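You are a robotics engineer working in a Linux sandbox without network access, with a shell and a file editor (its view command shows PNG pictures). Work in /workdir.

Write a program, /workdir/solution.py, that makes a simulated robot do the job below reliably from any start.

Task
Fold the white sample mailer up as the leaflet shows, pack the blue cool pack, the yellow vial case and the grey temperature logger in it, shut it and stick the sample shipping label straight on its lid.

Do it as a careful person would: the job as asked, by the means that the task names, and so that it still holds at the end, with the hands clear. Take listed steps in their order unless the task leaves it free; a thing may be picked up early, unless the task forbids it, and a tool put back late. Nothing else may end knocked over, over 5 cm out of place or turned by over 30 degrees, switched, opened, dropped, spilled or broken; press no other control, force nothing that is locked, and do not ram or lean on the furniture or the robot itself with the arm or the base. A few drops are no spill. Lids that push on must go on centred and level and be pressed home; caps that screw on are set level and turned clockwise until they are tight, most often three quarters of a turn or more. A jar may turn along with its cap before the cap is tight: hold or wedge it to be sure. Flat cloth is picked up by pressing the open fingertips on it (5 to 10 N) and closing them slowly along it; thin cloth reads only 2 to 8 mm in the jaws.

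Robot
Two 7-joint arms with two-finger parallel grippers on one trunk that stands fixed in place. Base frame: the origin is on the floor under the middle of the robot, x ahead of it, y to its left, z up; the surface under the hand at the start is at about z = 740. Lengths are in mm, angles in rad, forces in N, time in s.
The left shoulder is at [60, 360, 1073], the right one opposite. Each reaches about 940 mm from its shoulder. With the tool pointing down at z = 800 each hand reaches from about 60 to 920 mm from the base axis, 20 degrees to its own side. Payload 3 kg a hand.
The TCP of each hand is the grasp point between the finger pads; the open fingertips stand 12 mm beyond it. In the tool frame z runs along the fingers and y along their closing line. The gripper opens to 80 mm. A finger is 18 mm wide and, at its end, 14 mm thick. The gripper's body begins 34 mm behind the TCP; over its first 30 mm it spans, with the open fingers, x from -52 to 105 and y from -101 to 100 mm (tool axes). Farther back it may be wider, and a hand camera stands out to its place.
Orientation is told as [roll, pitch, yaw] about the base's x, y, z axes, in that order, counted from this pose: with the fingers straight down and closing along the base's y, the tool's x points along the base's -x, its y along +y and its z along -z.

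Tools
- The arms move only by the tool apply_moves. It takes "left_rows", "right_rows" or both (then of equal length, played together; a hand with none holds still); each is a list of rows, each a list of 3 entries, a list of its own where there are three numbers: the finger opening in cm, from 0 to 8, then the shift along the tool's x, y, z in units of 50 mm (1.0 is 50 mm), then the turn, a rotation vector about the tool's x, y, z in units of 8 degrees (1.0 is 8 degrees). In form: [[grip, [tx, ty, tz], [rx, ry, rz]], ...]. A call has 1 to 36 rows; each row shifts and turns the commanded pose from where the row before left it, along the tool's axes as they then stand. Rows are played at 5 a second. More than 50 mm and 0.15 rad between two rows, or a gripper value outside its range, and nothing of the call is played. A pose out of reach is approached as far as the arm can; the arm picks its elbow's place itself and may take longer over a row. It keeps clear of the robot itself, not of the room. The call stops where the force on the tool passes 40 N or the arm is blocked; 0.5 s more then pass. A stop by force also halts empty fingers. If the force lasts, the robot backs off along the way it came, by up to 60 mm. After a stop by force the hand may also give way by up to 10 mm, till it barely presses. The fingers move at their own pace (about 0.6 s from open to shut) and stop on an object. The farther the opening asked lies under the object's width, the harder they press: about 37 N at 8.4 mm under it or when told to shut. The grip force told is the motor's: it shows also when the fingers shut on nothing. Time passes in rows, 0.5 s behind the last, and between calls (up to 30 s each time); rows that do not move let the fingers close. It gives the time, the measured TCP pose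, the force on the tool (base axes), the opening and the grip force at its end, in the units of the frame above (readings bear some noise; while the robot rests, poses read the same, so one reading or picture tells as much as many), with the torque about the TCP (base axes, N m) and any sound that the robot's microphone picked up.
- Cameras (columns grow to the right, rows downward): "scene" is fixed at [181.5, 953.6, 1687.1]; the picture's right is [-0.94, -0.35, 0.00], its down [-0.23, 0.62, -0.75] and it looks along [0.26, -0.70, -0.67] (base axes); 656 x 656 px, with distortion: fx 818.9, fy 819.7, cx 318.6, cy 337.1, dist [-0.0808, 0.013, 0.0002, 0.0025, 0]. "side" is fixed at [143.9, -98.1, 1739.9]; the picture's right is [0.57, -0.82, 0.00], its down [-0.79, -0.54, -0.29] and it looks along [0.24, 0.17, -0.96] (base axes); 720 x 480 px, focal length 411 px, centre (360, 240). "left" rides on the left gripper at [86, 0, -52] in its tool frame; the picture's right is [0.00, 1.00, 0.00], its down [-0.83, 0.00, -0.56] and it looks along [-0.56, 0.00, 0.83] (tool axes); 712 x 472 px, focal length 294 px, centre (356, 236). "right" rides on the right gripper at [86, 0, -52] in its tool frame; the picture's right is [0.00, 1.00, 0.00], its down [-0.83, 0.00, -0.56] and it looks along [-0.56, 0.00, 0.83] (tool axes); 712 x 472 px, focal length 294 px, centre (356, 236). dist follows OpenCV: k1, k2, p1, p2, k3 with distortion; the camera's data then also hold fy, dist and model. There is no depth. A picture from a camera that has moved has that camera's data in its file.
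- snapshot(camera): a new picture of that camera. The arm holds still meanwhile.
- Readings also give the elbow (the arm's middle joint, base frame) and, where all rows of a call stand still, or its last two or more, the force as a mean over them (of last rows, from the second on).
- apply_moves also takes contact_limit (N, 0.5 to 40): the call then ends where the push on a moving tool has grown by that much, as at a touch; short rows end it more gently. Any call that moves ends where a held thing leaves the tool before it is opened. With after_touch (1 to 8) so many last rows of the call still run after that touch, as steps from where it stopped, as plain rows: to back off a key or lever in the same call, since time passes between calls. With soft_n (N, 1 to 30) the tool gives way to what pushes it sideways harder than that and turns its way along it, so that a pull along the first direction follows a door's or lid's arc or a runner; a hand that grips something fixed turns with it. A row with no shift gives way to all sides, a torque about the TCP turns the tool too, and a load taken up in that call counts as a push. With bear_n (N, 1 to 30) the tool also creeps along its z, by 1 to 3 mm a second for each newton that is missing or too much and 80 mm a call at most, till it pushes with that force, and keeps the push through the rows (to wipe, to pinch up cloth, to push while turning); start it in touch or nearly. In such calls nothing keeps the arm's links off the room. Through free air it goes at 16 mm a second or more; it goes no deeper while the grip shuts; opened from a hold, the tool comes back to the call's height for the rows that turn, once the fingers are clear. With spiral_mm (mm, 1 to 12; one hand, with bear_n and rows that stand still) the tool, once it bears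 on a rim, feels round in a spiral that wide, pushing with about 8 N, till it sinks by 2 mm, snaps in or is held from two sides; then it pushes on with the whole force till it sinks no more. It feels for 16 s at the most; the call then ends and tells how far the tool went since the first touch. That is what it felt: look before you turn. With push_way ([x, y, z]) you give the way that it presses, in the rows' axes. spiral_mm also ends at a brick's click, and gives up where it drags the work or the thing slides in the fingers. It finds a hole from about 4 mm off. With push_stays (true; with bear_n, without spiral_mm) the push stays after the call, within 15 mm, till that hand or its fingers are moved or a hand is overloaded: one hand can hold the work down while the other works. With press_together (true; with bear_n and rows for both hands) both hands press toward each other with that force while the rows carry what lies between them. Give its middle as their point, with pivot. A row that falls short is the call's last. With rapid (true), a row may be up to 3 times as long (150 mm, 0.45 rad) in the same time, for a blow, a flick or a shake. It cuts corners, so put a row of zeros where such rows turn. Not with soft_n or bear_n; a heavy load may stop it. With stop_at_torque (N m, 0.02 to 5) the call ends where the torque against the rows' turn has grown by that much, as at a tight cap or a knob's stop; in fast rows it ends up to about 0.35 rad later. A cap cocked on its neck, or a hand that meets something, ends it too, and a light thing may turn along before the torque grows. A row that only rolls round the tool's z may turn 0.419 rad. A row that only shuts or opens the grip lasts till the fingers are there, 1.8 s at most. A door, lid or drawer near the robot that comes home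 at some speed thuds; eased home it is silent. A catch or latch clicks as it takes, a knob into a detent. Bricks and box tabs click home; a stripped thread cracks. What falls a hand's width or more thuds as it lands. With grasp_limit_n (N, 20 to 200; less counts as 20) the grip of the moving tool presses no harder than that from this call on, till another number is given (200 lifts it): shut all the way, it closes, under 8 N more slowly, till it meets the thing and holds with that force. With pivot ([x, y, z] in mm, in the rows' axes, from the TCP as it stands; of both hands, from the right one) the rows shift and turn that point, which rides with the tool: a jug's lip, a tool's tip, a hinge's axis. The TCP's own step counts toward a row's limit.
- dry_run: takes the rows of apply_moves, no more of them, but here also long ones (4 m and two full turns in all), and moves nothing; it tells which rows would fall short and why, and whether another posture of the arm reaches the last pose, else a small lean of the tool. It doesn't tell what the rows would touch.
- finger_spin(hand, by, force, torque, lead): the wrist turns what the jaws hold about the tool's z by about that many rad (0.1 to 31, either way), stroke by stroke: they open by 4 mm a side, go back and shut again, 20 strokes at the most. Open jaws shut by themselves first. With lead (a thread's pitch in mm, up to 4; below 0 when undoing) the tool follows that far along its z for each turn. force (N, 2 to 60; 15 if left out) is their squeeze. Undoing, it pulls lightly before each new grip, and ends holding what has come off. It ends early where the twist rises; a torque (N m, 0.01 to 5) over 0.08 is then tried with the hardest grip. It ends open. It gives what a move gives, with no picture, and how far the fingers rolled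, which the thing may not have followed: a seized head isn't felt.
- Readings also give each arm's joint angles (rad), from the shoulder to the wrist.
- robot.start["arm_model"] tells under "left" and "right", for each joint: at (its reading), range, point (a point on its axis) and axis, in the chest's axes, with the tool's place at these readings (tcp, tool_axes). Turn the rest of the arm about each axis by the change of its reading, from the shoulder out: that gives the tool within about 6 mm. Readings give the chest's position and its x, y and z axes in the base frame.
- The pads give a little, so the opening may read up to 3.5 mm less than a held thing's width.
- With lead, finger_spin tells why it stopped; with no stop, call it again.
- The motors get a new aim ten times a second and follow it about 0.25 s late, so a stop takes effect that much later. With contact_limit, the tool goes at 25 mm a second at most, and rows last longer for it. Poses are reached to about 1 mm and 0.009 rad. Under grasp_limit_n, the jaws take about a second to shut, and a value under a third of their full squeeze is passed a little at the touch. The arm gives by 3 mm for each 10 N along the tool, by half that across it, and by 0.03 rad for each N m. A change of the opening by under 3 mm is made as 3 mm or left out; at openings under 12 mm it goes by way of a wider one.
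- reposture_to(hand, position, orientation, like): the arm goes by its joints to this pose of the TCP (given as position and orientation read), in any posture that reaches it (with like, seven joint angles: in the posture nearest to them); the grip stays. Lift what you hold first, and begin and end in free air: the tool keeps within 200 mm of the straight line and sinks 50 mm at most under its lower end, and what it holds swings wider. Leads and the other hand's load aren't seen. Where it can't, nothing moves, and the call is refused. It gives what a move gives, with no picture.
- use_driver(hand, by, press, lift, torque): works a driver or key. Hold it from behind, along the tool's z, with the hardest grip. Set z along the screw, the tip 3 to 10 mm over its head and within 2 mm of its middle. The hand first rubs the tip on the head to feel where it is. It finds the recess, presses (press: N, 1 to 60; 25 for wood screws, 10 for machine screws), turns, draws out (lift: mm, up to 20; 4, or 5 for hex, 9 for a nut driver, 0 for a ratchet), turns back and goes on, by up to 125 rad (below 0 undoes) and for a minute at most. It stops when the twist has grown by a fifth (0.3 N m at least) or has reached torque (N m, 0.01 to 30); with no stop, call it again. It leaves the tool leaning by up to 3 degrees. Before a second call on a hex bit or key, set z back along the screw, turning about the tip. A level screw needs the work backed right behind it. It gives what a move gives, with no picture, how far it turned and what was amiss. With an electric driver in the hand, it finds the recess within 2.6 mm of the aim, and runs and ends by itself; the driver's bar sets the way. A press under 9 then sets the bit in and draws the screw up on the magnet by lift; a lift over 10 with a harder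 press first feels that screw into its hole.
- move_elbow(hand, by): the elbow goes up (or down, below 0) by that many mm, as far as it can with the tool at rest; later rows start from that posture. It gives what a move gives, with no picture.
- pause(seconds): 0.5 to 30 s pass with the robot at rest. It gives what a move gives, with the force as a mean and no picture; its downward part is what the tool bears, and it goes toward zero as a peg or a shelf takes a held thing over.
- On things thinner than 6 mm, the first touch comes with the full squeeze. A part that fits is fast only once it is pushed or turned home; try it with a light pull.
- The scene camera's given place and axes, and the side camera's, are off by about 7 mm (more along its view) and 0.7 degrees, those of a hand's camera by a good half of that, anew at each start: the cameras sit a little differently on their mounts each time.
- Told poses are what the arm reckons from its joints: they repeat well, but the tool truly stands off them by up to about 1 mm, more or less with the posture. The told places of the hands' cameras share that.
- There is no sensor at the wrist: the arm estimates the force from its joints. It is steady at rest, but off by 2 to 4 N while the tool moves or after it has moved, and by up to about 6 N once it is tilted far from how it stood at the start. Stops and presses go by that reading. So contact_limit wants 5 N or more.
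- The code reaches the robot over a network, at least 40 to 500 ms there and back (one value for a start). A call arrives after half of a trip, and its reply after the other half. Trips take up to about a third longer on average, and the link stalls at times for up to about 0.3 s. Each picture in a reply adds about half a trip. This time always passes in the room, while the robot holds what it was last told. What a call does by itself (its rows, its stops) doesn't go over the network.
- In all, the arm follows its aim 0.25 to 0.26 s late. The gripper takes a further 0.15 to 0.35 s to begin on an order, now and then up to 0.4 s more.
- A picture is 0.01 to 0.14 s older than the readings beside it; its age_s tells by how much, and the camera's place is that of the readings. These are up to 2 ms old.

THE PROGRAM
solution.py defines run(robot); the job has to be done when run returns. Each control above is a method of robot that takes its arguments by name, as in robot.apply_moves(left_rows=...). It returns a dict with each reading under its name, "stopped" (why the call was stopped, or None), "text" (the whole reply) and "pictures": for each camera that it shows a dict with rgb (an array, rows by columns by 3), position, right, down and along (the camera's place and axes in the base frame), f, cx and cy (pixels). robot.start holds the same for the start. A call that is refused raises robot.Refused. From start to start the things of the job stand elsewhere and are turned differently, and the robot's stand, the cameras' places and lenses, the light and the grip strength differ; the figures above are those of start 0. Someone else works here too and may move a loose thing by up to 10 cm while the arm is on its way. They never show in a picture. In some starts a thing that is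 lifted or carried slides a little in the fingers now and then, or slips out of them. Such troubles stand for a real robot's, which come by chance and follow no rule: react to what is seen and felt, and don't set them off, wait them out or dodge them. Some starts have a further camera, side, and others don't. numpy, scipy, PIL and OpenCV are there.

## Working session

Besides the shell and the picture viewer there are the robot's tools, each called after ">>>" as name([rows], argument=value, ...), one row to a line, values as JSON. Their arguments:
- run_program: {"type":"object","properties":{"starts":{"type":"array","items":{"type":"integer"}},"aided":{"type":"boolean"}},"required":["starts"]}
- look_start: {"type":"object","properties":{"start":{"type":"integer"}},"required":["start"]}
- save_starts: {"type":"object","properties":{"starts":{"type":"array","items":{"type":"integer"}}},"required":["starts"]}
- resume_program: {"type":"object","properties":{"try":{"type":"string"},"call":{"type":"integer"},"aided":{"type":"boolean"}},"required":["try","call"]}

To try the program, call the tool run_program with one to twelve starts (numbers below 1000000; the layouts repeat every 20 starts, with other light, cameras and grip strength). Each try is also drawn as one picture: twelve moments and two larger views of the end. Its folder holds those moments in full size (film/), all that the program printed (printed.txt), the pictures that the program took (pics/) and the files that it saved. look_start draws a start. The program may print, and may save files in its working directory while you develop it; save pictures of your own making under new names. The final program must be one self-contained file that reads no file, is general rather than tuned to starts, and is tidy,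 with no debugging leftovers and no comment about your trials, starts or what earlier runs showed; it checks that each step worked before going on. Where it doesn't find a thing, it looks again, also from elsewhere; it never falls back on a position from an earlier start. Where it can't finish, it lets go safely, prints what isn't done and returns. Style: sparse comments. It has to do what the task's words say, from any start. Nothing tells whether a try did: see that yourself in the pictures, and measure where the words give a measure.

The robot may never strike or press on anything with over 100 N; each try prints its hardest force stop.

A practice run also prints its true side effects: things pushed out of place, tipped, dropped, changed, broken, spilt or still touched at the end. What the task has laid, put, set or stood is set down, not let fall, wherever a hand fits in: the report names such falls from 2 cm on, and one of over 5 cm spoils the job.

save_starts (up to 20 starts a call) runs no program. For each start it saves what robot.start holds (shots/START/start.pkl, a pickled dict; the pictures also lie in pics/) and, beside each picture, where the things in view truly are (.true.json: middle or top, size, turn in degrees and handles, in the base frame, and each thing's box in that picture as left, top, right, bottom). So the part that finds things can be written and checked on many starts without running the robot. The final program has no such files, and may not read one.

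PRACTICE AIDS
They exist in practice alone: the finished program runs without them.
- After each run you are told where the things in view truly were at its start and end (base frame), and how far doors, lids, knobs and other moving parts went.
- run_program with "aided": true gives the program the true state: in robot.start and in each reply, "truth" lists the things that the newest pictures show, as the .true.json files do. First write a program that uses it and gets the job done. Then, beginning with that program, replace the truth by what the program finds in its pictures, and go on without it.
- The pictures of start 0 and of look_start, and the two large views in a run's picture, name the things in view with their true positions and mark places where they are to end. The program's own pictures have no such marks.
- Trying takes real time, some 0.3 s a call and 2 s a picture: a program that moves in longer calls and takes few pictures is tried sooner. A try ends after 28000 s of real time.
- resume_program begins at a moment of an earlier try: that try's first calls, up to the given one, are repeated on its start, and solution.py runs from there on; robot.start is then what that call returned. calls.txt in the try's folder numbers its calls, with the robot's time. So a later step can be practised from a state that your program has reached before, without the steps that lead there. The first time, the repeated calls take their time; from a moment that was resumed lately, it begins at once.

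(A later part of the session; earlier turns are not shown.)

View /workdir/runs/046_start11/film.png

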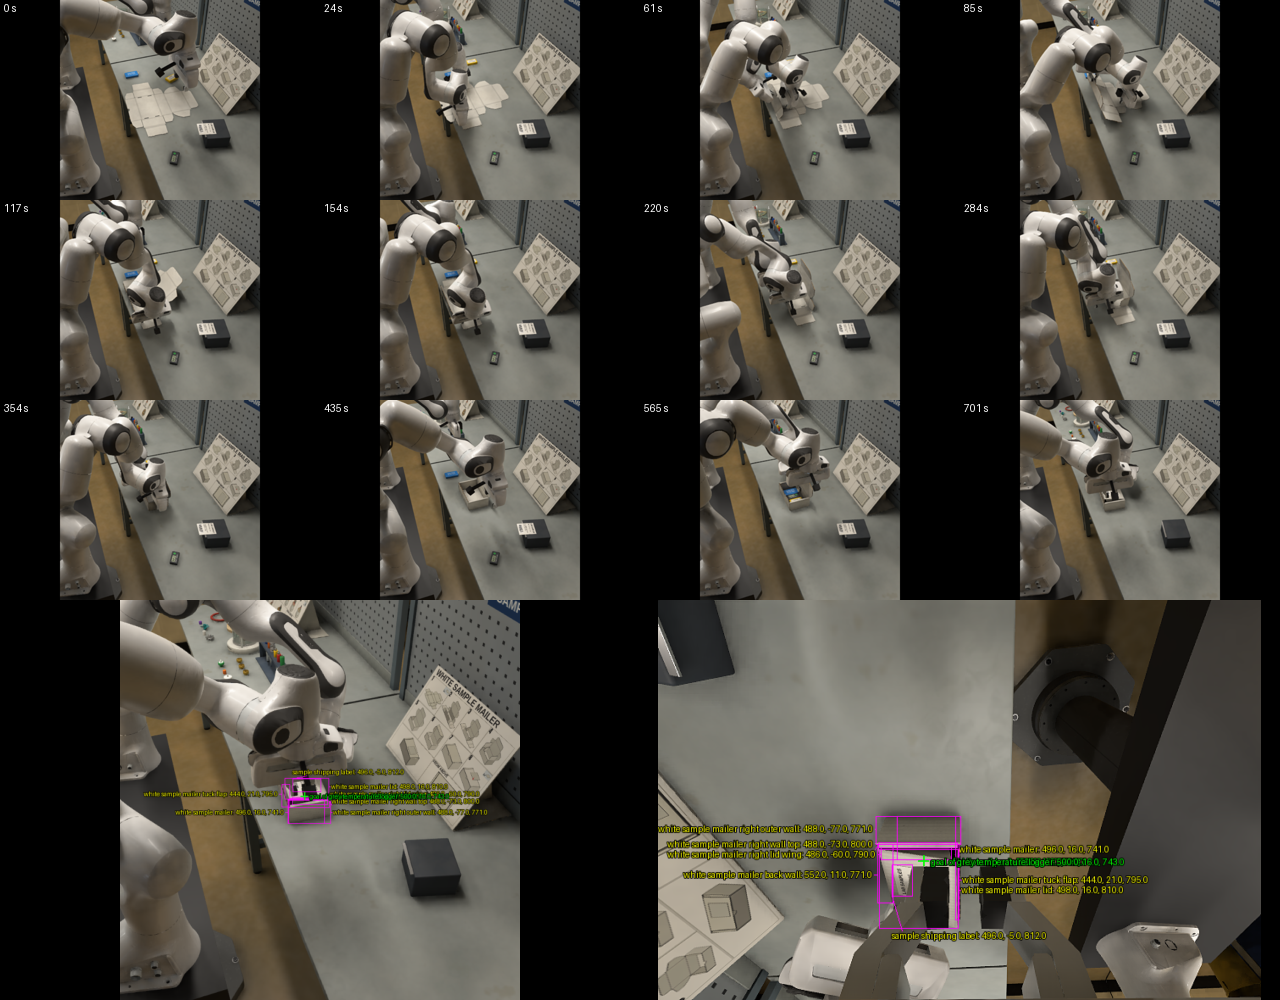

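```bash
cd /workdir; ls; cat mk.sh; cat src/core.py
```

```text
__pycache__
arm.npy
arm.py
dry.json
e1.py
e2.py
e3.py
e4.py
f1.py
f2.py
f3.py
fake.py
fitarm.py
g1.py
g2.py
geo.py
ik.py
last.sh
lay.py
lg.sh
lib0.py
lid.sh
mk.sh
mont.py
old
pics
r.py
r_full.py
rect.py
res.py
runs
shots
solution.py
src
start0
summ.py
top.py
v
cd /workdir; cat src/core.py src/dev.py src/fold.py src/pack.py src/lid.py src/label.py r.py > solution.py; python3 -m py_compile solution.py
import re

import cv2
import numpy as np
from scipy.spatial.transform import Rotation

HANDS = ('left', 'right')
X, Y, Z = np.eye(3)
DOWN = np.diag([-1.0, 1.0, -1.0])
TABLE = 740.0
TIP = 12.3


class Trouble(Exception):
    pass


def vec(*a):
    return np.array(a, float)


def unit(v):
    return np.asarray(v, float) / np.linalg.norm(v)


def rot(axis, deg):
    return Rotation.from_rotvec(unit(axis) * np.radians(deg)).as_matrix()


def sin(deg):
    return np.sin(np.radians(deg))


def cos(deg):
    return np.cos(np.radians(deg))


def wrap(deg, period=360):
    return (deg + period / 2) % period - period / 2


def tool(heading, lean=0, toward=0):
    """Fingers down, the camera toward `heading`, the wrist leaning by `lean` toward `toward`."""
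    return rot([-sin(toward), cos(toward), 0], lean) @ rot(Z, heading - 180) @ DOWN


def split(R, hand):
    """A tool orientation as lean vector and heading, the heading kept inside the wrist's range."""
    up = -R[:, 2]
    axis = np.cross(Z, up)
    lean = axis * np.arctan2(np.linalg.norm(axis), up[2]) / max(np.linalg.norm(axis), 1e-9)
    x = Rotation.from_rotvec(-lean).apply(R[:, 0])
    middle = 105 if hand == 'left' else 255
    return np.append(lean, middle + wrap(np.degrees(np.arctan2(x[1], x[0])) - middle))


def join(s):
    return Rotation.from_rotvec(s[:3]).as_matrix() @ tool(s[3])


def at(point, R, grip, x=0, y=0):
    """The pose that puts the spot (x, y) of the fingertips' end face on `point`."""
    return vec(*point) - R @ vec(x, y, TIP), R, grip


def foot(point, R, grip):
    """The pose with the fingertips' middle over `point` and their lowest corner at its height."""
    drop = 9 * abs(R[2, 0]) + (grip / 2 + 14) * abs(R[2, 1])
    return at(vec(*point) + drop * Z, R, grip)


class Arms:
    """Moves the hands through poses given in a work frame on the table."""

    def __init__(self, robot):
        self.robot = robot
        self.read = robot.start
        self.clicks = 0
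        self.frame(0, 0, 0)
        self.aim = {h: self.measured(h) for h in HANDS}
        self.grip = {h: self.read[h + '_opening'] for h in HANDS}

    def measured(self, hand):
        R = Rotation.from_euler('xyz', self.read[hand + '_orientation']).as_matrix() @ DOWN
        return vec(*self.read[hand + '_position']), R

    def sync(self, hand):
        self.aim[hand] = self.measured(hand)

    def frame(self, x, y, yaw):
        self.origin, self.axes, self.yaw = vec(x, y, TABLE), rot(Z, yaw), yaw

    def local(self, p):
        return (np.asarray(p) - self.origin) @ self.axes

    def pose(self, hand, shift=(0, 0, 0), grip=None):
        p, R = self.aim[hand]
        return self.local(p) + shift, self.axes.T @ R, self.grip[hand] if grip is None else grip

    def place(self, hand):
        return self.local(self.read[hand + '_position'])

    def force(self, hand):
        return self.axes.T @ self.read[hand + '_force']

    def steps(self, paths, speed, turn):
        last = {h: self.aim[h] for h in paths}
        out = {h: [] for h in paths}
        for k in range(max(map(len, paths.values()))):
            legs, n = {}, 1
            for h, path in paths.items():
                p, R, grip = path[min(k, len(path) - 1)]
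                p, R = self.origin + self.axes @ p, self.axes @ R
                a, b = split(last[h][1], h), split(R, h)
                if abs(wrap(b[3] - a[3])) < 15:
                    b[3] = a[3] + wrap(b[3] - a[3])
                angle = np.degrees(np.linalg.norm(b[:3] - a[:3])) + abs(b[3] - a[3])
                n = max(n, int(np.ceil(5 * max(np.linalg.norm(p - last[h][0]) / min(speed, 240), angle / min(turn, 42)) - 0.02)))
                legs[h] = last[h][0], p, a, b, grip
                last[h] = p, R
            for h, (p0, p, a, b, grip) in legs.items():
                out[h] += [(p0 + (p - p0) * t, join(a + (b - a) * t), grip) for t in np.arange(1, n + 1) / n]
        return out

    def go(self, *paths, **options):
        why = self.attempt(*paths, **options)
        if why:
            raise Trouble(why)

    def attempt(self, paths, speed=200, turn=40, wait=0, lead=0, loaded=False, **options):
        """Plays each hand's poses in step and returns why that stopped early, if it did."""
        paths = {h: [p] if isinstance(p, tuple) else p for h, p in paths.items()}
        steps = self.steps(paths, speed, turn)
        for h, s in steps.items():
            steps[h] = [(*self.aim[h], s[0][2])] * lead + s + s[-1:] * wait
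        done = 0
        while done < len(steps[h]):
            rows = {}
            for h in paths:
                rows[h + '_rows'] = []
                for q, Q, grip in steps[h][done:done + 36]:
                    p, R = self.aim[h]
                    twist = Rotation.from_matrix(R.T @ Q).as_rotvec() / np.radians(8)
                    shift = R.T @ (q - p) / 50
                    shift, twist = shift / max(1, np.linalg.norm(shift) / 0.999), twist / max(1, np.linalg.norm(twist) / 1.07)
                    rows[h + '_rows'].append([float(np.clip(grip / 10, 0, 8)), list(shift), list(twist)])
                    self.aim[h] = p + R @ shift * 50, R @ Rotation.from_rotvec(twist * np.radians(8)).as_matrix()
                    self.grip[h] = grip
            self.read = self.robot.apply_moves(**rows, **options)
            self.clicks += str(self.read.get('heard') or '').count('click')
            why = self.read['stopped'] or ('out of reach' if 'out of reach' in self.read['text'] else None)
            for g in HANDS if self.read['stopped'] else paths if why or 'bear_n' in options else ():
                self.sync(g)
            if why and (loaded or 'left the tool' not in why):
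                return why
            done += int(re.search(r'row (\d+)', why)[1]) if why else 36

    def bear(self, hand, way, newtons, path=None, **options):
        way = self.pose(hand)[1].T @ unit(way)
        return self.attempt({hand: path or self.pose(hand)}, bear_n=newtons, push_way=list(way), **options)
```

```bash
cd /workdir; cat src/fold.py
```

```text
SIDE = {'right': 1, 'left': -1}
OTHER = {'right': 'left', 'left': 'right'}
HINGE_V, HINGE_U, EAR_U, CARD = 56.5, 93.3, 90.5, 1.5


def sided(hand, heading, lean=0, toward=0):
    """A tool orientation told for the right hand, mirrored for the left."""
    return tool(heading, lean, toward) if hand == 'right' else tool(180 - heading, lean, 180 - toward)


def against(point, normal, R, grip=0, finger=None, overlap=0):
    """The pose in which the fingertips, or the one farthest along `finger`, touch a panel's face at `point`."""
    n = R.T @ normal
    half, y = (grip / 2 + 14, 0) if finger is None else (7, np.sign(R[:, 1] @ finger) * (grip / 2 + 7))
    return at(point + normal * (CARD + 9 * abs(n[0]) + half * abs(n[1]) + overlap * max(0, n[2])), R, grip, y=y)


def turned(pose, pivot, axis, deg, shift=(0, 0, 0)):
    Q = rot(axis, deg)
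    return pivot + Q @ (pose[0] - pivot) + shift, Q @ pose[1], pose[2]


def raised(pose, by, grip=None):
    return pose[0] + by * Z, pose[1], pose[2] if grip is None else grip


def moved(pose, *by):
    return pose[0] + by, pose[1], pose[2]


def span(a, b, step):
    return np.linspace(a, b, int(np.ceil(abs(b - a) / step)) + 1)


def hold(b, h, q, R, g, n=22):
    b.go({h: foot((*q, 8), R, g)})
    b.go({h: foot((*q, 2), R, g)}, 6)
    b.go({h: foot((*q, 3 - n / 2.3), R, g)}, 10); show(b, 'hold')


def unhold(b, h, rise=100):
    b.go({h: b.pose(h, (0, 0, 14))}, 20)
    b.go({h: b.pose(h, (0, 0, rise - 14))})


def park(b, h, R=None):
    return at((SIDE[h] * 270, 10, 230), sided(h, -90) if R is None else R, b.grip[h])


def slide(b, x, y, yaw):
    R = {'right': tool(-90, 12, 135), 'left': tool(-90, 12, -45)}
    tips = lambda out, z: {h: at((s * (143 + out), -s * (58.5 + out), z), R[h], 0, -s * 9, s * 14) for h, s in SIDE.items()}
    b.go(tips(6, 130)); true_frame(b, 'left')
    b.go(tips(6, 6)); b.go(tips(6, -2.5), 6); show(b)
    b.go(tips(0, -1.5), 10); show(b)
    shift = b.local((x, y, TABLE)); turn = wrap(yaw - b.yaw)
    b.go({h: [turned(p, 0 * Z, Z, turn * t, shift * t) for t in span(0, 1, 0.2)[1:]] for h, p in tips(0, -1.5).items()}, 40, 12); show(b)
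    b.frame(x, y, yaw)
    b.go(tips(5, 0), 20); b.go(tips(5, 150)); true_frame(b, 'left'); print(b.origin, b.yaw)


def fold_front(b):
    H, R = tool(90, 22, 90), tool(90, 42, -90)
    P = lambda a: against(vec(-44, -HINGE_V - 36 * cos(a), CARD + 36 * sin(a)), vec(0, -sin(a), -cos(a)), R, overlap=22)
    low = lambda v, z: at((-44, v, z), R, 0, x=9)
    b.go({'left': at((-200, 0, 170), tool(90), 0), 'right': at((170, 30, 170), tool(90), 80)}); true_frame(b, 'left')
    b.go({'left': [low(-115, 100), low(-120, 10), low(-112, -28), low(-95, -28)]}, 120); show(b)
    b.go({'right': at((60, 30, 70), H, 80)})
    hold(b, 'right', (25, 15), H, 80)
    for A in ((0, 10, 20), (30, 45, 60), (75, 90, 105), (120, 128), (139,)):
        b.go({'left': [P(a) for a in A]}, 30); show(b, A[-1])
    b.robot.pause(seconds=9); show(b)
    b.go({'left': [P(a) for a in (115, 95, 70)] + [at((-120, -100, 110), R, 0)]}, 60); show(b, 'rest')
    unhold(b, 'right', 30)


def pinch_pose(h, wall, grip, u=58):
    pose = vec(SIDE[h] * u, -HINGE_V, 48), sided(h, 0, 27, 0), grip
    return turned(pose, vec(0, -HINGE_V, CARD), X, 90 - wall)


def pinch(b, h, wall=80):
    b.go({h: moved(pinch_pose(h, wall, 40), 0, -35, 90)}); true_frame(b, h)
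    wall = ang(b, 'front wall')
    b.go({h: [raised(pinch_pose(h, wall, 40), 35), pinch_pose(h, wall, 40)]}, 100)
    b.go({h: pinch_pose(h, wall, 0)}, wait=3, grasp_limit_n=25); show(b, 'pinch')
    return wall


def let_go(b, h, wall=80):
    b.go({h: pinch_pose(h, wall, 0)}, 20, 15)
    b.go({h: pinch_pose(h, wall, 30)}, wait=3)
    b.go({h: [raised(pinch_pose(h, wall, 30), 32), moved(pinch_pose(h, wall, 30), 0, -35, 100)]}); show(b, 'free')


def lift_back(b):
    H = tool(90, 22, 90)
    b.go({'right': foot((70, 98, 40), H, 0), 'left': at((-190, -40, 170), tool(180), 40)})
    wall = pinch(b, 'left')
    hold(b, 'right', (70, 98), H, 0, 16)
    P = lambda t: turned(pinch_pose('left', wall + 0.7 * t, 0), 0 * Z, X, 0, 113 * vec(0, 1 - cos(t), sin(t)))
    for A in ((10, 20, 30, 40), (50, 60, 70), (78,), (86,)):
        b.go({'left': [P(t) for t in A]}, 50); show(b, A[-1])
    b.robot.pause(seconds=9)
    b.go({'left': [P(t) for t in (72, 60, 46)]}, 50); show(b)
    b.go({'right': [b.pose('right', (0, 0, 20)), b.pose('right', (60, 10, 80)), b.pose('right', (190, -20, 150))]}, 100); show(b)
    b.go({'left': [P(t) for t in (34, 22, 10, 0)]}, 50); show(b)
    let_go(b, 'left', wall)


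def fold_back(b):
    H = tool(0, 24, 0)
    def P(a, out=0):
        lean, u = 72, 101
        r = np.interp(a, (35, 90), (132, 118))
        return against(vec(-u - out, HINGE_V + r * cos(a), CARD + r * sin(a)), vec(0, sin(a), -cos(a)), tool(0, lean, 180), overlap=(131 - u) / sin(lean))
    b.go({'right': foot((168, 0, 110), H, 76), 'left': at((-260, 60, 220), tool(-90), 0)}); true_frame(b, 'right')
    hold(b, 'right', (168, 0), H, 76, 17)
    a0 = ang(b, 'back wall') - 5
    b.go({'left': [raised(P(a0, 50), 110), P(a0, 35), P(a0)]}, 150, 60); show(b)
    for A in ((a0 + 10, 55, 65, 80, 95, 110, 120, 135), (146,), (154,), (161,)):
        b.go({'left': [P(a) for a in A]}, 50); b.robot.snapshot(camera='right'); show(b, A[-1])
    b.robot.pause(seconds=9); show(b)
    b.go({'left': [P(a) for a in (140, 120, 100, 80)] + [P(80, 50)]}, 80); b.robot.snapshot(camera='right'); show(b, 'rest')
    b.go({'left': at((-250, 20, 200), tool(-90), 40)})
    unhold(b, 'right', 140)


def upright(b, h, wall):
    b.go({h: [pinch_pose(h, 90, 0), raised(pinch_pose(h, 90, 0), -4)]}, 10, 15); show(b, 'upright')


def carry(b, h, wall, x, y, yaw):
    b.go({h: raised(pinch_pose(h, wall, 0), 2)}, 10)
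    b.frame(x, y, yaw)
    b.go({h: raised(pinch_pose(h, wall, 0), 2)}, 60, 15); show(b, 'carried')


def fold_ears(b, h, to=None):
    s, g = SIDE[h], OTHER[h]
    b.go({h: at((s * 260, 20, 190), sided(h, 0), 80)})
    wall = pinch(b, g)
    if to is not None: carry(b, g, wall, *to)
    upright(b, g, wall)
    def B(a, out=0):
        turn = np.clip(a, 0, 90)
        R = sided(h, -turn, np.interp(a, (35, 90), (25, 10)), -turn)
        d, n = vec(s * cos(a), -sin(a), 0), vec(s * sin(a), cos(a), 0)
        r = np.interp(a, (40, 90), (44, 38))
        return against(vec(s * EAR_U, HINGE_V + 4, np.interp(a, (40, 90), (16, 28))) + (r + out) * d, n, R, 80, finger=-(vec(s * sin(turn), cos(turn), 0)))
    b.go({h: [raised(B(-15, 70), 110), B(-15, 35), B(-15)]}, 120, 60); show(b)
    for A in ((0, 15, 30), (45, 60), (75, 90), (105, 120), (135, 150)):
        b.go({h: [B(a) for a in A]}, 40); show(b, A[-1])
    b.robot.pause(seconds=9); show(b)
    b.go({h: [B(a) for a in (130, 110, 90)] + [raised(B(80), 10), raised(B(80, 30), 60)]}, 60); show(b, 'rest')
    R = sided(h, 0, 15, 0)
    def F(a):
        d, n = vec(s * cos(a), sin(a), 0), vec(s * sin(a), -cos(a), 0)
        return against(vec(s * EAR_U, -HINGE_V, 28) + 37 * d, n, R, 80, finger=Y)
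    b.go({h: [raised(F(-15), 70), F(-15)]}, 120, 60); show(b)
    for A in ((0, 15, 30), (45, 60, 75, 90), (105, 120, 135, 145)):
        b.go({h: [F(a) for a in A]}, 40); show(b, A[-1])
    b.robot.pause(seconds=9); show(b)
    b.go({h: [F(a) for a in (125, 105, 85, 65)] + [raised(F(65), 110)]}, 80); show(b, 'rest')
    return wall


def crease_side(b, h):
    s, g = SIDE[h], OTHER[h]
    grasp = pinch_pose(g, 90, 0)
    b.go({h: at((s * 380, -20, 260), tool(-90), 80)})
    T = lambda a: turned(grasp, vec(s * HINGE_U, 0, CARD), s * Y, a, (-s * 0.8 * a, 0, min(a, 2)))
    for A in ((0, 10, 20), (30, 40), (50, 60)):
        b.go({g: [T(a) for a in A]}, 60, 25); show(b, A[-1])
    b.robot.pause(seconds=4)
    b.go({g: [T(a) for a in (45, 30, 15, 0)]}, 60, 25); show(b)
    b.go({g: raised(grasp, -4)}, 10); show(b)


def roll_side(b, h, a0=21):
    s, g = SIDE[h], OTHER[h]
    R = tool(-90)
    def U(a, out=0):
        return at((s * (HINGE_U + 121 * cos(a) + 8.5 + out), -8, 121 * sin(a) - 12), R, 80, y=-47 * np.sign(R[0, 1]) * s)
    def V(a):
        root = vec(s * (HINGE_U - 6.9 * sin(a / 2)), -8, 59.5 + 6.9 * cos(a / 2))
        return against(root + 40 * vec(-s * sin(a), 0, cos(a)), vec(s * cos(a), 0, sin(a)), R, 80, finger=-s * X)
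    b.go({h: [raised(U(a0, 8), 90), U(a0, 8)]}); show(b)
    for A in ((a0, 45, 60), (75, 90)):
        b.go({h: [U(a) for a in A]}, 50); show(b, A[-1])
    for A in ((0, 15, 30), (45, 60, 75, 90), (105, 120), (135, 145)):
        b.go({h: [V(a) for a in A]}, 40); show(b, A[-1])
    z = b.pose(h)[0][2]
    S = lambda gap, z, grip=None: (vec(s * (96.5 - gap / 2), -8, z), R, gap if grip is None else grip)
    inner = s * b.pose(h)[0][0] - 40
    b.go({h: [(vec(s * (inner + k / 2), -8, z), R, k) for k in span(80, 96.5 - inner, 5)]}, 12); show(b, 'straddle')
    before = b.clicks
    for k in range(3):
        for a in ((36, 30), (24, 32), (10, 34, 0), (10, 27, 0), (10, 21, 0), (10, 21, 18), (10, 16, 18))[2 * (k > 0):]:
            b.attempt({h: S(*a)}, 8, wait=4, grasp_limit_n=200); show(b, a)
        if b.clicks > before: break
        b.attempt({g: raised(pinch_pose(g, 90, 0), -4)}, 10)
    b.go({h: S(10, 34, 30)}, 15, wait=3); show(b, 'open')
    if b.clicks == before: raise Trouble('no click')
    b.go({h: [b.pose(h, (0, 0, 65)), b.pose(h, (s * 140, 0, 130))]}); true_frame(b, h); show(b, b.clicks - before)
```

```bash
cd /workdir; cat src/pack.py src/lid.py src/label.py src/dev.py r_full.py; cat res.py lg.sh last.sh
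```

```text
ITEMS = {'blue cool pack': (89, 50, 17), 'yellow vial case': (72, 46, 18), 'grey temperature logger': (66, 36, 16)}
AHEAD = 14


def pick(b, h, name, x, y, heading):
    """Takes an item across its width, a little toward the end that `heading` points to."""
    width = ITEMS[name][1]
    b.frame(x, y, heading + 90)
    P = lambda z, grip: at((0, -AHEAD, z), tool(-90), grip)
    b.go({h: [raised(b.pose(h), max(0, 250 - b.pose(h)[0][2])), P(240, 80), P(40, 80)]}); show(b)
    b.go({h: P(7, 80)}, 60)
    b.go({h: P(7, 0)}, wait=4, grasp_limit_n=25); show(b, 'grasp'); print(b.read[h + '_gripper_force'])
    b.go({h: [P(30, 0), P(240, 0)]}, 120); show(b, 'lifted')


def lay(b, h, name, side):
    width = ITEMS[name][1]
    if side:
        inner = vec(side * (71 - width), 0, 4.5)
        pose = turned(at(inner + (side * width / 2, -AHEAD, 7), tool(-90), 0), inner, -side * Y, 19)
    else:
        pose = at((2, -AHEAD, 22.5), tool(-90), 0)
    over = (pose[0] + (-side * 10, -10, 75), pose[1], 0)
    b.go({h: [(over[0] + (0, -70, 150), tool(-90), 0), (over[0] + (0, -30, 20), over[1], 0), over]}); show(b)
    b.go({h: [(pose[0] + (-side * 6, 0, 15), pose[1], 0)]}, 60)
    b.go({h: pose}, 20); show(b, 'down')
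    b.go({h: (*pose[:2], width + 7)}, wait=3); show(b, 'open')
    b.go({h: [(over[0], over[1], width + 7)]}, 60)
    b.go({h: [(over[0] + (0, -70, 150), tool(-90), 80)]}); show(b)


LID_HINGE = vec(0, HINGE_V, 59.5)


def wing_pose(h, gap, grip=None):
    """Fingers from the side, the rear one flat behind the upright lid."""
    return at((SIDE[h] * 56, HINGE_V + 2.5 - gap / 2, 104), sided(h, 180, 78, 0), gap if grip is None else grip)


def fold_wing(b, h):
    s, R = SIDE[h], wing_pose(h, 80)[1]
    def W(a):
        d, n = vec(s * cos(a), -sin(a), 0), vec(s * sin(a), cos(a), 0)
        return against(vec(s * 82, HINGE_V, 104) + np.interp(a, (45, 110), (36, 32)) * d, n, R, 80, finger=-Y)
    b.go({h: [moved(W(-25), s * 90, -60, 110), moved(W(-25), s * 70, 0, 0), W(-25)]}, 150, 60); show(b)
    for A in ((-10, 0, 15), (30, 45), (60, 75, 90), (105, 120, 135, 145)):
        b.go({h: [W(a) for a in A]}, 40); show(b, A[-1])
    gap = HINGE_V + 2.5 - (b.pose(h)[0][1] - 40)
    b.go({h: [moved(wing_pose(h, k), 0, k - gap, 0) for k in span(80, gap, 8)]}, 25); show(b, 'straddle')
    b.attempt({h: [wing_pose(h, 14), wing_pose(h, 7, 0)]}, 10, wait=4, grasp_limit_n=25); show(b, 'flat')
    b.go({h: raised(b.pose(h), -2)}, 10); show(b)


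def fold_tuck(b):
    R, top = tool(0), vec(30, HINGE_V, 169.5)
    def T(a):
        return against(top + 35 * vec(0, -sin(a), cos(a)), vec(0, cos(a), sin(a)), R, 80, finger=-Y)
    b.go({'right': [moved(T(-20), 60, -120, 60), raised(T(-20), 50), T(-20)]}); show(b)
    for A in ((-10, 0, 15), (30, 45), (60, 75, 90), (105, 120, 135)):
        b.go({'right': [T(a) for a in A]}, 40); show(b, A[-1])
    p = b.pose('right')[0]
    gap = HINGE_V + 2.5 - (p[1] - 40)
    S = lambda k, front: (vec(p[0], front + k / 2, p[2]), R, k)
    b.go({'right': [S(k, p[1] - 40) for k in span(80, gap, 8)]}, 25); show(b, 'straddle')
    b.attempt({'right': S(12, HINGE_V + 2.5 - 12)}, 10, wait=4, grasp_limit_n=25); show(b, 'flat')
    b.robot.pause(seconds=8)
    b.attempt({'right': S(70, HINGE_V - 45)}, 30, wait=2)
    b.go({'right': [raised(b.pose('right'), 70), moved(b.pose('right'), 170, -40, 70)]}); show(b, 'rest')


def crease_lid(b):
    P = lambda h, a, grip=0: turned(raised(wing_pose(h, 7, grip), -2), LID_HINGE, X, a)
    for A in ((10, 20), (30, 40)):
        b.go({h: [P(h, a) for a in A] for h in HANDS}, 30, 20); show(b, A[-1])
    b.robot.pause(seconds=8)
    b.go({h: [P(h, a) for a in (30, 20)] for h in HANDS}, 30, 20); show(b)
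    b.attempt({h: P(h, 20, 60) for h in HANDS}, wait=4); show(b, 'open')
    b.go({h: [moved(P(h, 20, 60), SIDE[h] * 50, 0, 0), moved(P(h, 20, 60), SIDE[h] * 120, 0, 30)] for h in HANDS}, 60); show(b, 'rest')


def shut(b, h='right'):
    s = SIDE[h]
    def frame(l):
        return vec(0, -sin(l), cos(l)), vec(0, cos(l), sin(l))
    def P(l, gap, r, lean=25):
        along, out = frame(l)
        R = sided(h, 0, lean, -90)
        return at(LID_HINGE + r * along + CARD * out, R, gap, y=np.sign(R[1, 1]) * gap / 2)
    def G(l, tuck, reach, lean=25):
        along, out = frame(l)
        front = LID_HINGE + 110 * along + reach * frame(l + tuck)[0] + CARD * frame(l + tuck)[1]
        gap = (CARD - (front - LID_HINGE) @ out) / (vec(0, cos(lean), sin(lean)) @ out)
        R = sided(h, 0, lean, -90)
        return at(front, R, gap, y=-np.sign(R[1, 1]) * gap / 2)
    l = ang(b, 'lid') + ang(b, 'back wall') - 90
    g = OTHER[h]
    H = lambda out, z: at((-s * (90.5 + out), 0, z), sided(g, 180, 80, 0), 60, x=-9)
    b.go({g: [H(90, 130), H(0, 72)]}); b.go({g: H(0, 55)}, 12); show(b, 'held')
    b.go({h: [raised(P(l - 8, 80, 85), 90), P(l - 8, 80, 85)]}); show(b)
    for A in ((l, 30), (40,), (50,), (56,)):
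        b.go({h: [P(a, 80, 82) for a in A]}, 30); show(b, A[-1])
    for a in ((56, 95, 34), (56, 108, 34), (57, 120, 34), (62, 117, 33), (67, 112, 31), (72, 106, 27)):
        b.attempt({h: G(*a)}, 15, wait=1); show(b, a)
    b.attempt({h: P(72, 70, 80)}, 30); show(b)
    for a in ((78, 70, 84, 16), (84, 70, 88, 10), (90, 70, 90, 10), (92, 70, 90, 10)):
        b.attempt({h: P(*a)}, 15); show(b, a)
    b.attempt({h: raised(P(90, 70, 100, 10), -7)}, 10); show(b, 'home'); b.robot.pause(seconds=9)
    b.go({h: raised(b.pose(h), 30)}, 20); show(b, 'up')
    b.go({h: raised(b.pose(h), 100), g: [H(0, 72), H(90, 130)]}, 100); b.robot.pause(seconds=3); true_frame(b, h); show(b, 'shut')


def stick(b):
    T = b.robot.T; box = (*b.origin[:2], b.yaw)
    lab = lambda tag: (show(b, tag, 'l'), print('    label', b.local(T['sample shipping label']['centre']), T['sample shipping label']['yaw'] - b.yaw, T['sample shipping label']['tilt'], T['sample shipping label']['foot_top_z'], 'sample shipping label' in b.robot.fresh))
    L = T['sample shipping label']; b.frame(*L['centre'][:2], L['yaw'])
    R = tool(0, 58, -90)
    P = lambda v, z, g: at((0, v, z), R, g)
    b.go({'right': [at((0, -90, 240), tool(0), 30), P(-90, 140, 30), P(-55, 95, 30)]}); b.robot.snapshot(camera='right')
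    b.go({'right': P(-27, 79, 30)}, 40)
    b.go({'right': P(-27, 83, 0)}, wait=4, grasp_limit_n=25); lab('pinch')
    b.go({'right': [P(-40, 90, 0), P(-86, 125, 0), P(-100, 150, 0)]}, 40, loaded=True); lab('off'); b.robot.snapshot(camera='right')
    b.frame(*box)
    Q = lambda v, z, g: at((20, v, 61 + z), R, g)
    W = tool(-30, 55, 150)
    b.go({'right': Q(-22, 80, 0), 'left': foot((-150, 28, 150), W, 0)}, 100, loaded=True); lab('over'); b.robot.snapshot(camera='right')
    for v, z in ((-19, 45), (-20, 38), (-23, 28), (-25, 20), (-26, 15)):
        b.go({'right': Q(v, z, 0)}, 30, loaded=True); lab(z)
    b.robot.snapshot(camera='right')
    b.go({'left': foot((20, 26, 75), W, 0)}, 100); b.go({'left': foot((20, 26, 58), W, 0)}, 12); lab('pressed')
    b.go({'right': Q(-26, 18, 12)}, wait=3); lab('open'); b.robot.snapshot(camera='right')
    for v, z in ((-32, 19), (-42, 19), (-60, 22), (-90, 60)):
        b.attempt({'right': Q(v, z, 12)}, 20); lab(v); b.robot.snapshot(camera='right')
    b.go({'right': at((250, -60, 240), tool(0), 12), 'left': foot((20, 26, 100), W, 0)}, 100); lab('free'); b.robot.snapshot(camera='left')


# ---- development only ----
import time as _time, pickle as _pickle
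np.set_printoptions(precision=1, suppress=True, linewidth=200)
_log = open('log.txt', 'w')
_print = print
_states = {}; _sf = open('states.pkl', 'wb'); RESUME = None
def print(*a):
    _log.write(' '.join(str(x) for x in a) + '\n'); _log.flush()
class Spy:
    def __init__(s, robot):
        s.r = robot; s.start = robot.start; s.Refused = robot.Refused; s.T = {}; s.n = 0; s.upd(s.start); s.last = s.start; s.hands = HANDS
    def upd(s, st):
        s.fresh = set()
        for t in st.get('truth', []):
            n = t['name'].replace('white sample mailer ', ''); s.T[n] = t; s.fresh.add(n)
    def __getattr__(s, name):
        def call(**kw):
            b = s.b
            _states[s.n + 1] = dict(n=s.n + 1, aim={h: (b.aim[h][0].tolist(), b.aim[h][1].tolist()) for h in HANDS}, grip={h: float(g) for h, g in b.grip.items()}, frame=[float(v) for v in (*b.origin[:2], b.yaw)], T=s.T, extra=getattr(b, 'extra', lambda: None)())
            _pickle.dump(_states[s.n + 1], _sf); _sf.flush()
            st = getattr(s.r, name)(**kw); s.n += 1; s.upd(st)
            if 'clock' in st: s.last = st
            if name == 'snapshot':
                import sys as _s
                f = _s._getframe(); st_ = []
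                while f: st_.append(f.f_code.co_name); f = f.f_back
                _pickle.dump(dict(pic={k: {**v, 'rgb': cv2.imencode('.png', v['rgb'])[1]} for k, v in st['pictures'].items()}, truth=s.T, fresh=s.fresh, stack=st_, read={k: v for k, v in s.last.items() if k.startswith(HANDS)}), open(f'shot{s.n:04d}.pkl', 'wb'))
            if name == 'apply_moves': s.hands = [h for h in HANDS if h + '_rows' in kw]
            if name != 'snapshot':
                txt = [l for l in st['text'].split('\n') if l and not l.startswith(('clock', 'left_', 'right_', 'chest', 'left joints allow', 'right joints allow', 'stops so far'))]
                if txt: print('  !', s.n, ' / '.join(t.replace('(the readings are from after the stop); the commanded pose is now the measured one', '').replace('out of reach, approached as far as the arm can', 'OOR')[:230] for t in txt))
            return st
        return call
def show(b, tag='', only=None):
    s = b.robot
    o = f"[{s.n} t={s.last['clock']:.0f} {tag}]"
    for h in HANDS:
        if h in s.hands or np.linalg.norm(b.force(h)) > 6:
            o += f" {h[0]}{b.place(h)} e{b.place(h) - b.pose(h)[0]} F{b.force(h).round().astype(int)} g{b.read[h + '_opening']:.0f}"
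    m = s.T.get('white sample mailer')
    if m: o += f" | box {b.local(m['centre'])} y{wrap(m['yaw'] - np.degrees(np.arctan2(b.axes[1, 0], b.axes[0, 0]))):.1f} t{m['tilt']} "
    ab = lambda n: ''.join(w[0] for w in n.split())
    o += ' '.join(f"{ab(n)}={t['now']:.0f}" for n, t in sorted(s.T.items()) if 'now' in t and n in s.fresh and abs(t['now']) > 0.9 and (not only or ab(n) in only.split()))
    print(o)
def true_frame(b, cam=None):
    if cam: b.robot.snapshot(camera=cam); b.sync(cam)
    m = b.robot.T['white sample mailer']; b.frame(*m['centre'][:2], m['yaw'])
def ang(b, n): return b.robot.T[n]['now']
def run(robot):
    b=Arms(Spy(robot)); b.robot.b=b
    if RESUME:
        b.robot.n=RESUME['n']; b.robot.T={**RESUME['T'],**b.robot.T}; b.frame(*RESUME['frame']); b.grip=RESUME['grip']
        if not robot.start.get('stopped'): b.aim={h:(np.array(p),np.array(R)) for h,(p,R) in RESUME['aim'].items()}
    else: true_frame(b)
    try: main(b)
    except Trouble as e: show(b,'TROUBLE '+str(e)[:40])
    for c in HANDS: b.robot.snapshot(camera=c)
    show(b,'end'); print(np.round(b.read['left_joint angles'],2),np.round(b.read['right_joint angles'],2))
def walls(b):
    slide(b,432,20,-90)
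    fold_front(b); lift_back(b); fold_back(b)
    w=fold_ears(b,'left',(510,20,-90));let_go(b,'right',w);w=fold_ears(b,'right')
    crease_side(b,'right');roll_side(b,'right')
    let_go(b,'left',88)
    b.go({'left':at((-300,-20,240),tool(180),80),'right':at((200,-20,200),tool(0),40)})
    w=pinch(b,'right');upright(b,'right',w)
    crease_side(b,'left');roll_side(b,'left');let_go(b,'right',90)
def fill(b):
    b.go({'left':at((-300,-20,240),tool(-90),80),'right':at((300,-20,240),tool(-90),80)})
    for c in ('scene','left','right'): b.robot.snapshot(camera=c)
    T=b.robot.T
    for h,n,side in (('left','blue cool pack',-1),('left','yellow vial case',1),('right','grey temperature logger',0)):
        m=150 if h=='left' else 210
        pick(b,h,n,*T[n]['centre'][:2],m+wrap(T[n]['yaw']-m,180))
        true_frame(b,h); lay(b,h,n,side)
        true_frame(b,h)
        for m in ITEMS: print(m,b.local(T[m]['centre']),T[m]['yaw']-b.yaw,T[m]['tilt'])
        b.go({h:at((SIDE[h]*300,-20,240),tool(-90),80)})
def lid(b):
    b.go({'left':at((-300,-20,240),tool(-90),80),'right':at((200,-60,200),tool(0),40)})
    w=pinch(b,'right',90);upright(b,'right',w)
    fold_wing(b,'left');let_go(b,'right',90)
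    fold_tuck(b);fold_wing(b,'right');crease_lid(b)
    b.go({'right':[moved(b.pose('right'),0,0,150),at((40,-60,260),tool(0),80)]})
    true_frame(b,'right');show(b)
    shut(b)
def main(b):
    T=b.robot.T; v=T['yellow vial case']; print(b.robot.start['pictures']['scene']['position'], {n:(t['centre'],t['yaw']) for n,t in T.items() if 'yaw' in t and 'centre' in t})
    b.frame(*v['centre'][:2],150+wrap(v['yaw']-150,180)+90)
    P=lambda z,g: at((0,0,z),tool(-90),g)
    b.go({'left':[P(200,80),P(40,80)]});b.go({'left':P(7,80)},60);b.go({'left':P(7,0)},wait=4,grasp_limit_n=25);b.go({'left':P(15,0)},60)
    b.frame(620,370,-90);b.go({'left':P(15,0)},150);b.go({'left':P(7,0)},30);b.go({'left':P(7,70)},wait=3);b.go({'left':P(200,70)});show(b);true_frame(b)
    walls(b);fill(b);lid(b);stick(b)
import sys,pickle,glob
f=open(glob.glob(f'runs/{sys.argv[1]}*')[0]+'/states.pkl','rb')
while True:
    s=pickle.load(f)
    if s['n']==int(sys.argv[2]): break
open('solution.py','a').write(f'\nRESUME={s!r}\n')
# usage: lg.sh run keep-regex [angles to keep]
f=$(ls -d /workdir/runs/$1*)/log.txt
python3 - "$f" "$2" "$3" <<'PY'
import sys,re
keep=sys.argv[3].split()
for l in open(sys.argv[1]):
    l=re.sub(r' +',' ',l.rstrip()).replace('[ ','[').replace(' ]',']')
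    m=re.match(r' ?(?:\[|! )(\d+)',l); n=int(m[1]) if m else globals().get('n',0)
    sel=sys.argv[2]
    if re.fullmatch(r'\d+-\d+',sel):
        a,b=map(int,sel.split('-'))
        if not a<=n<=b: continue
    elif not re.search(sel,l): continue
    if keep: l=re.sub(r' ([a-z]+)=-?\d+',lambda m:m[0] if m[1] in keep else '',l)
    if 'E' not in keep: l=re.sub(r' e\[[^\]]*\]','',l)
    l=re.sub(r'(\d)\.0?(?=[ \]])',r'\1',l)
    print(l[:200])
PY
cd /workdir; d=$(ls -d runs/* | tail -1); cat $d/log.txt | sed 's/  */ /g;s/\[ /[/g;s/ \]/]/g'; tail -5 $d/printed.txt
```

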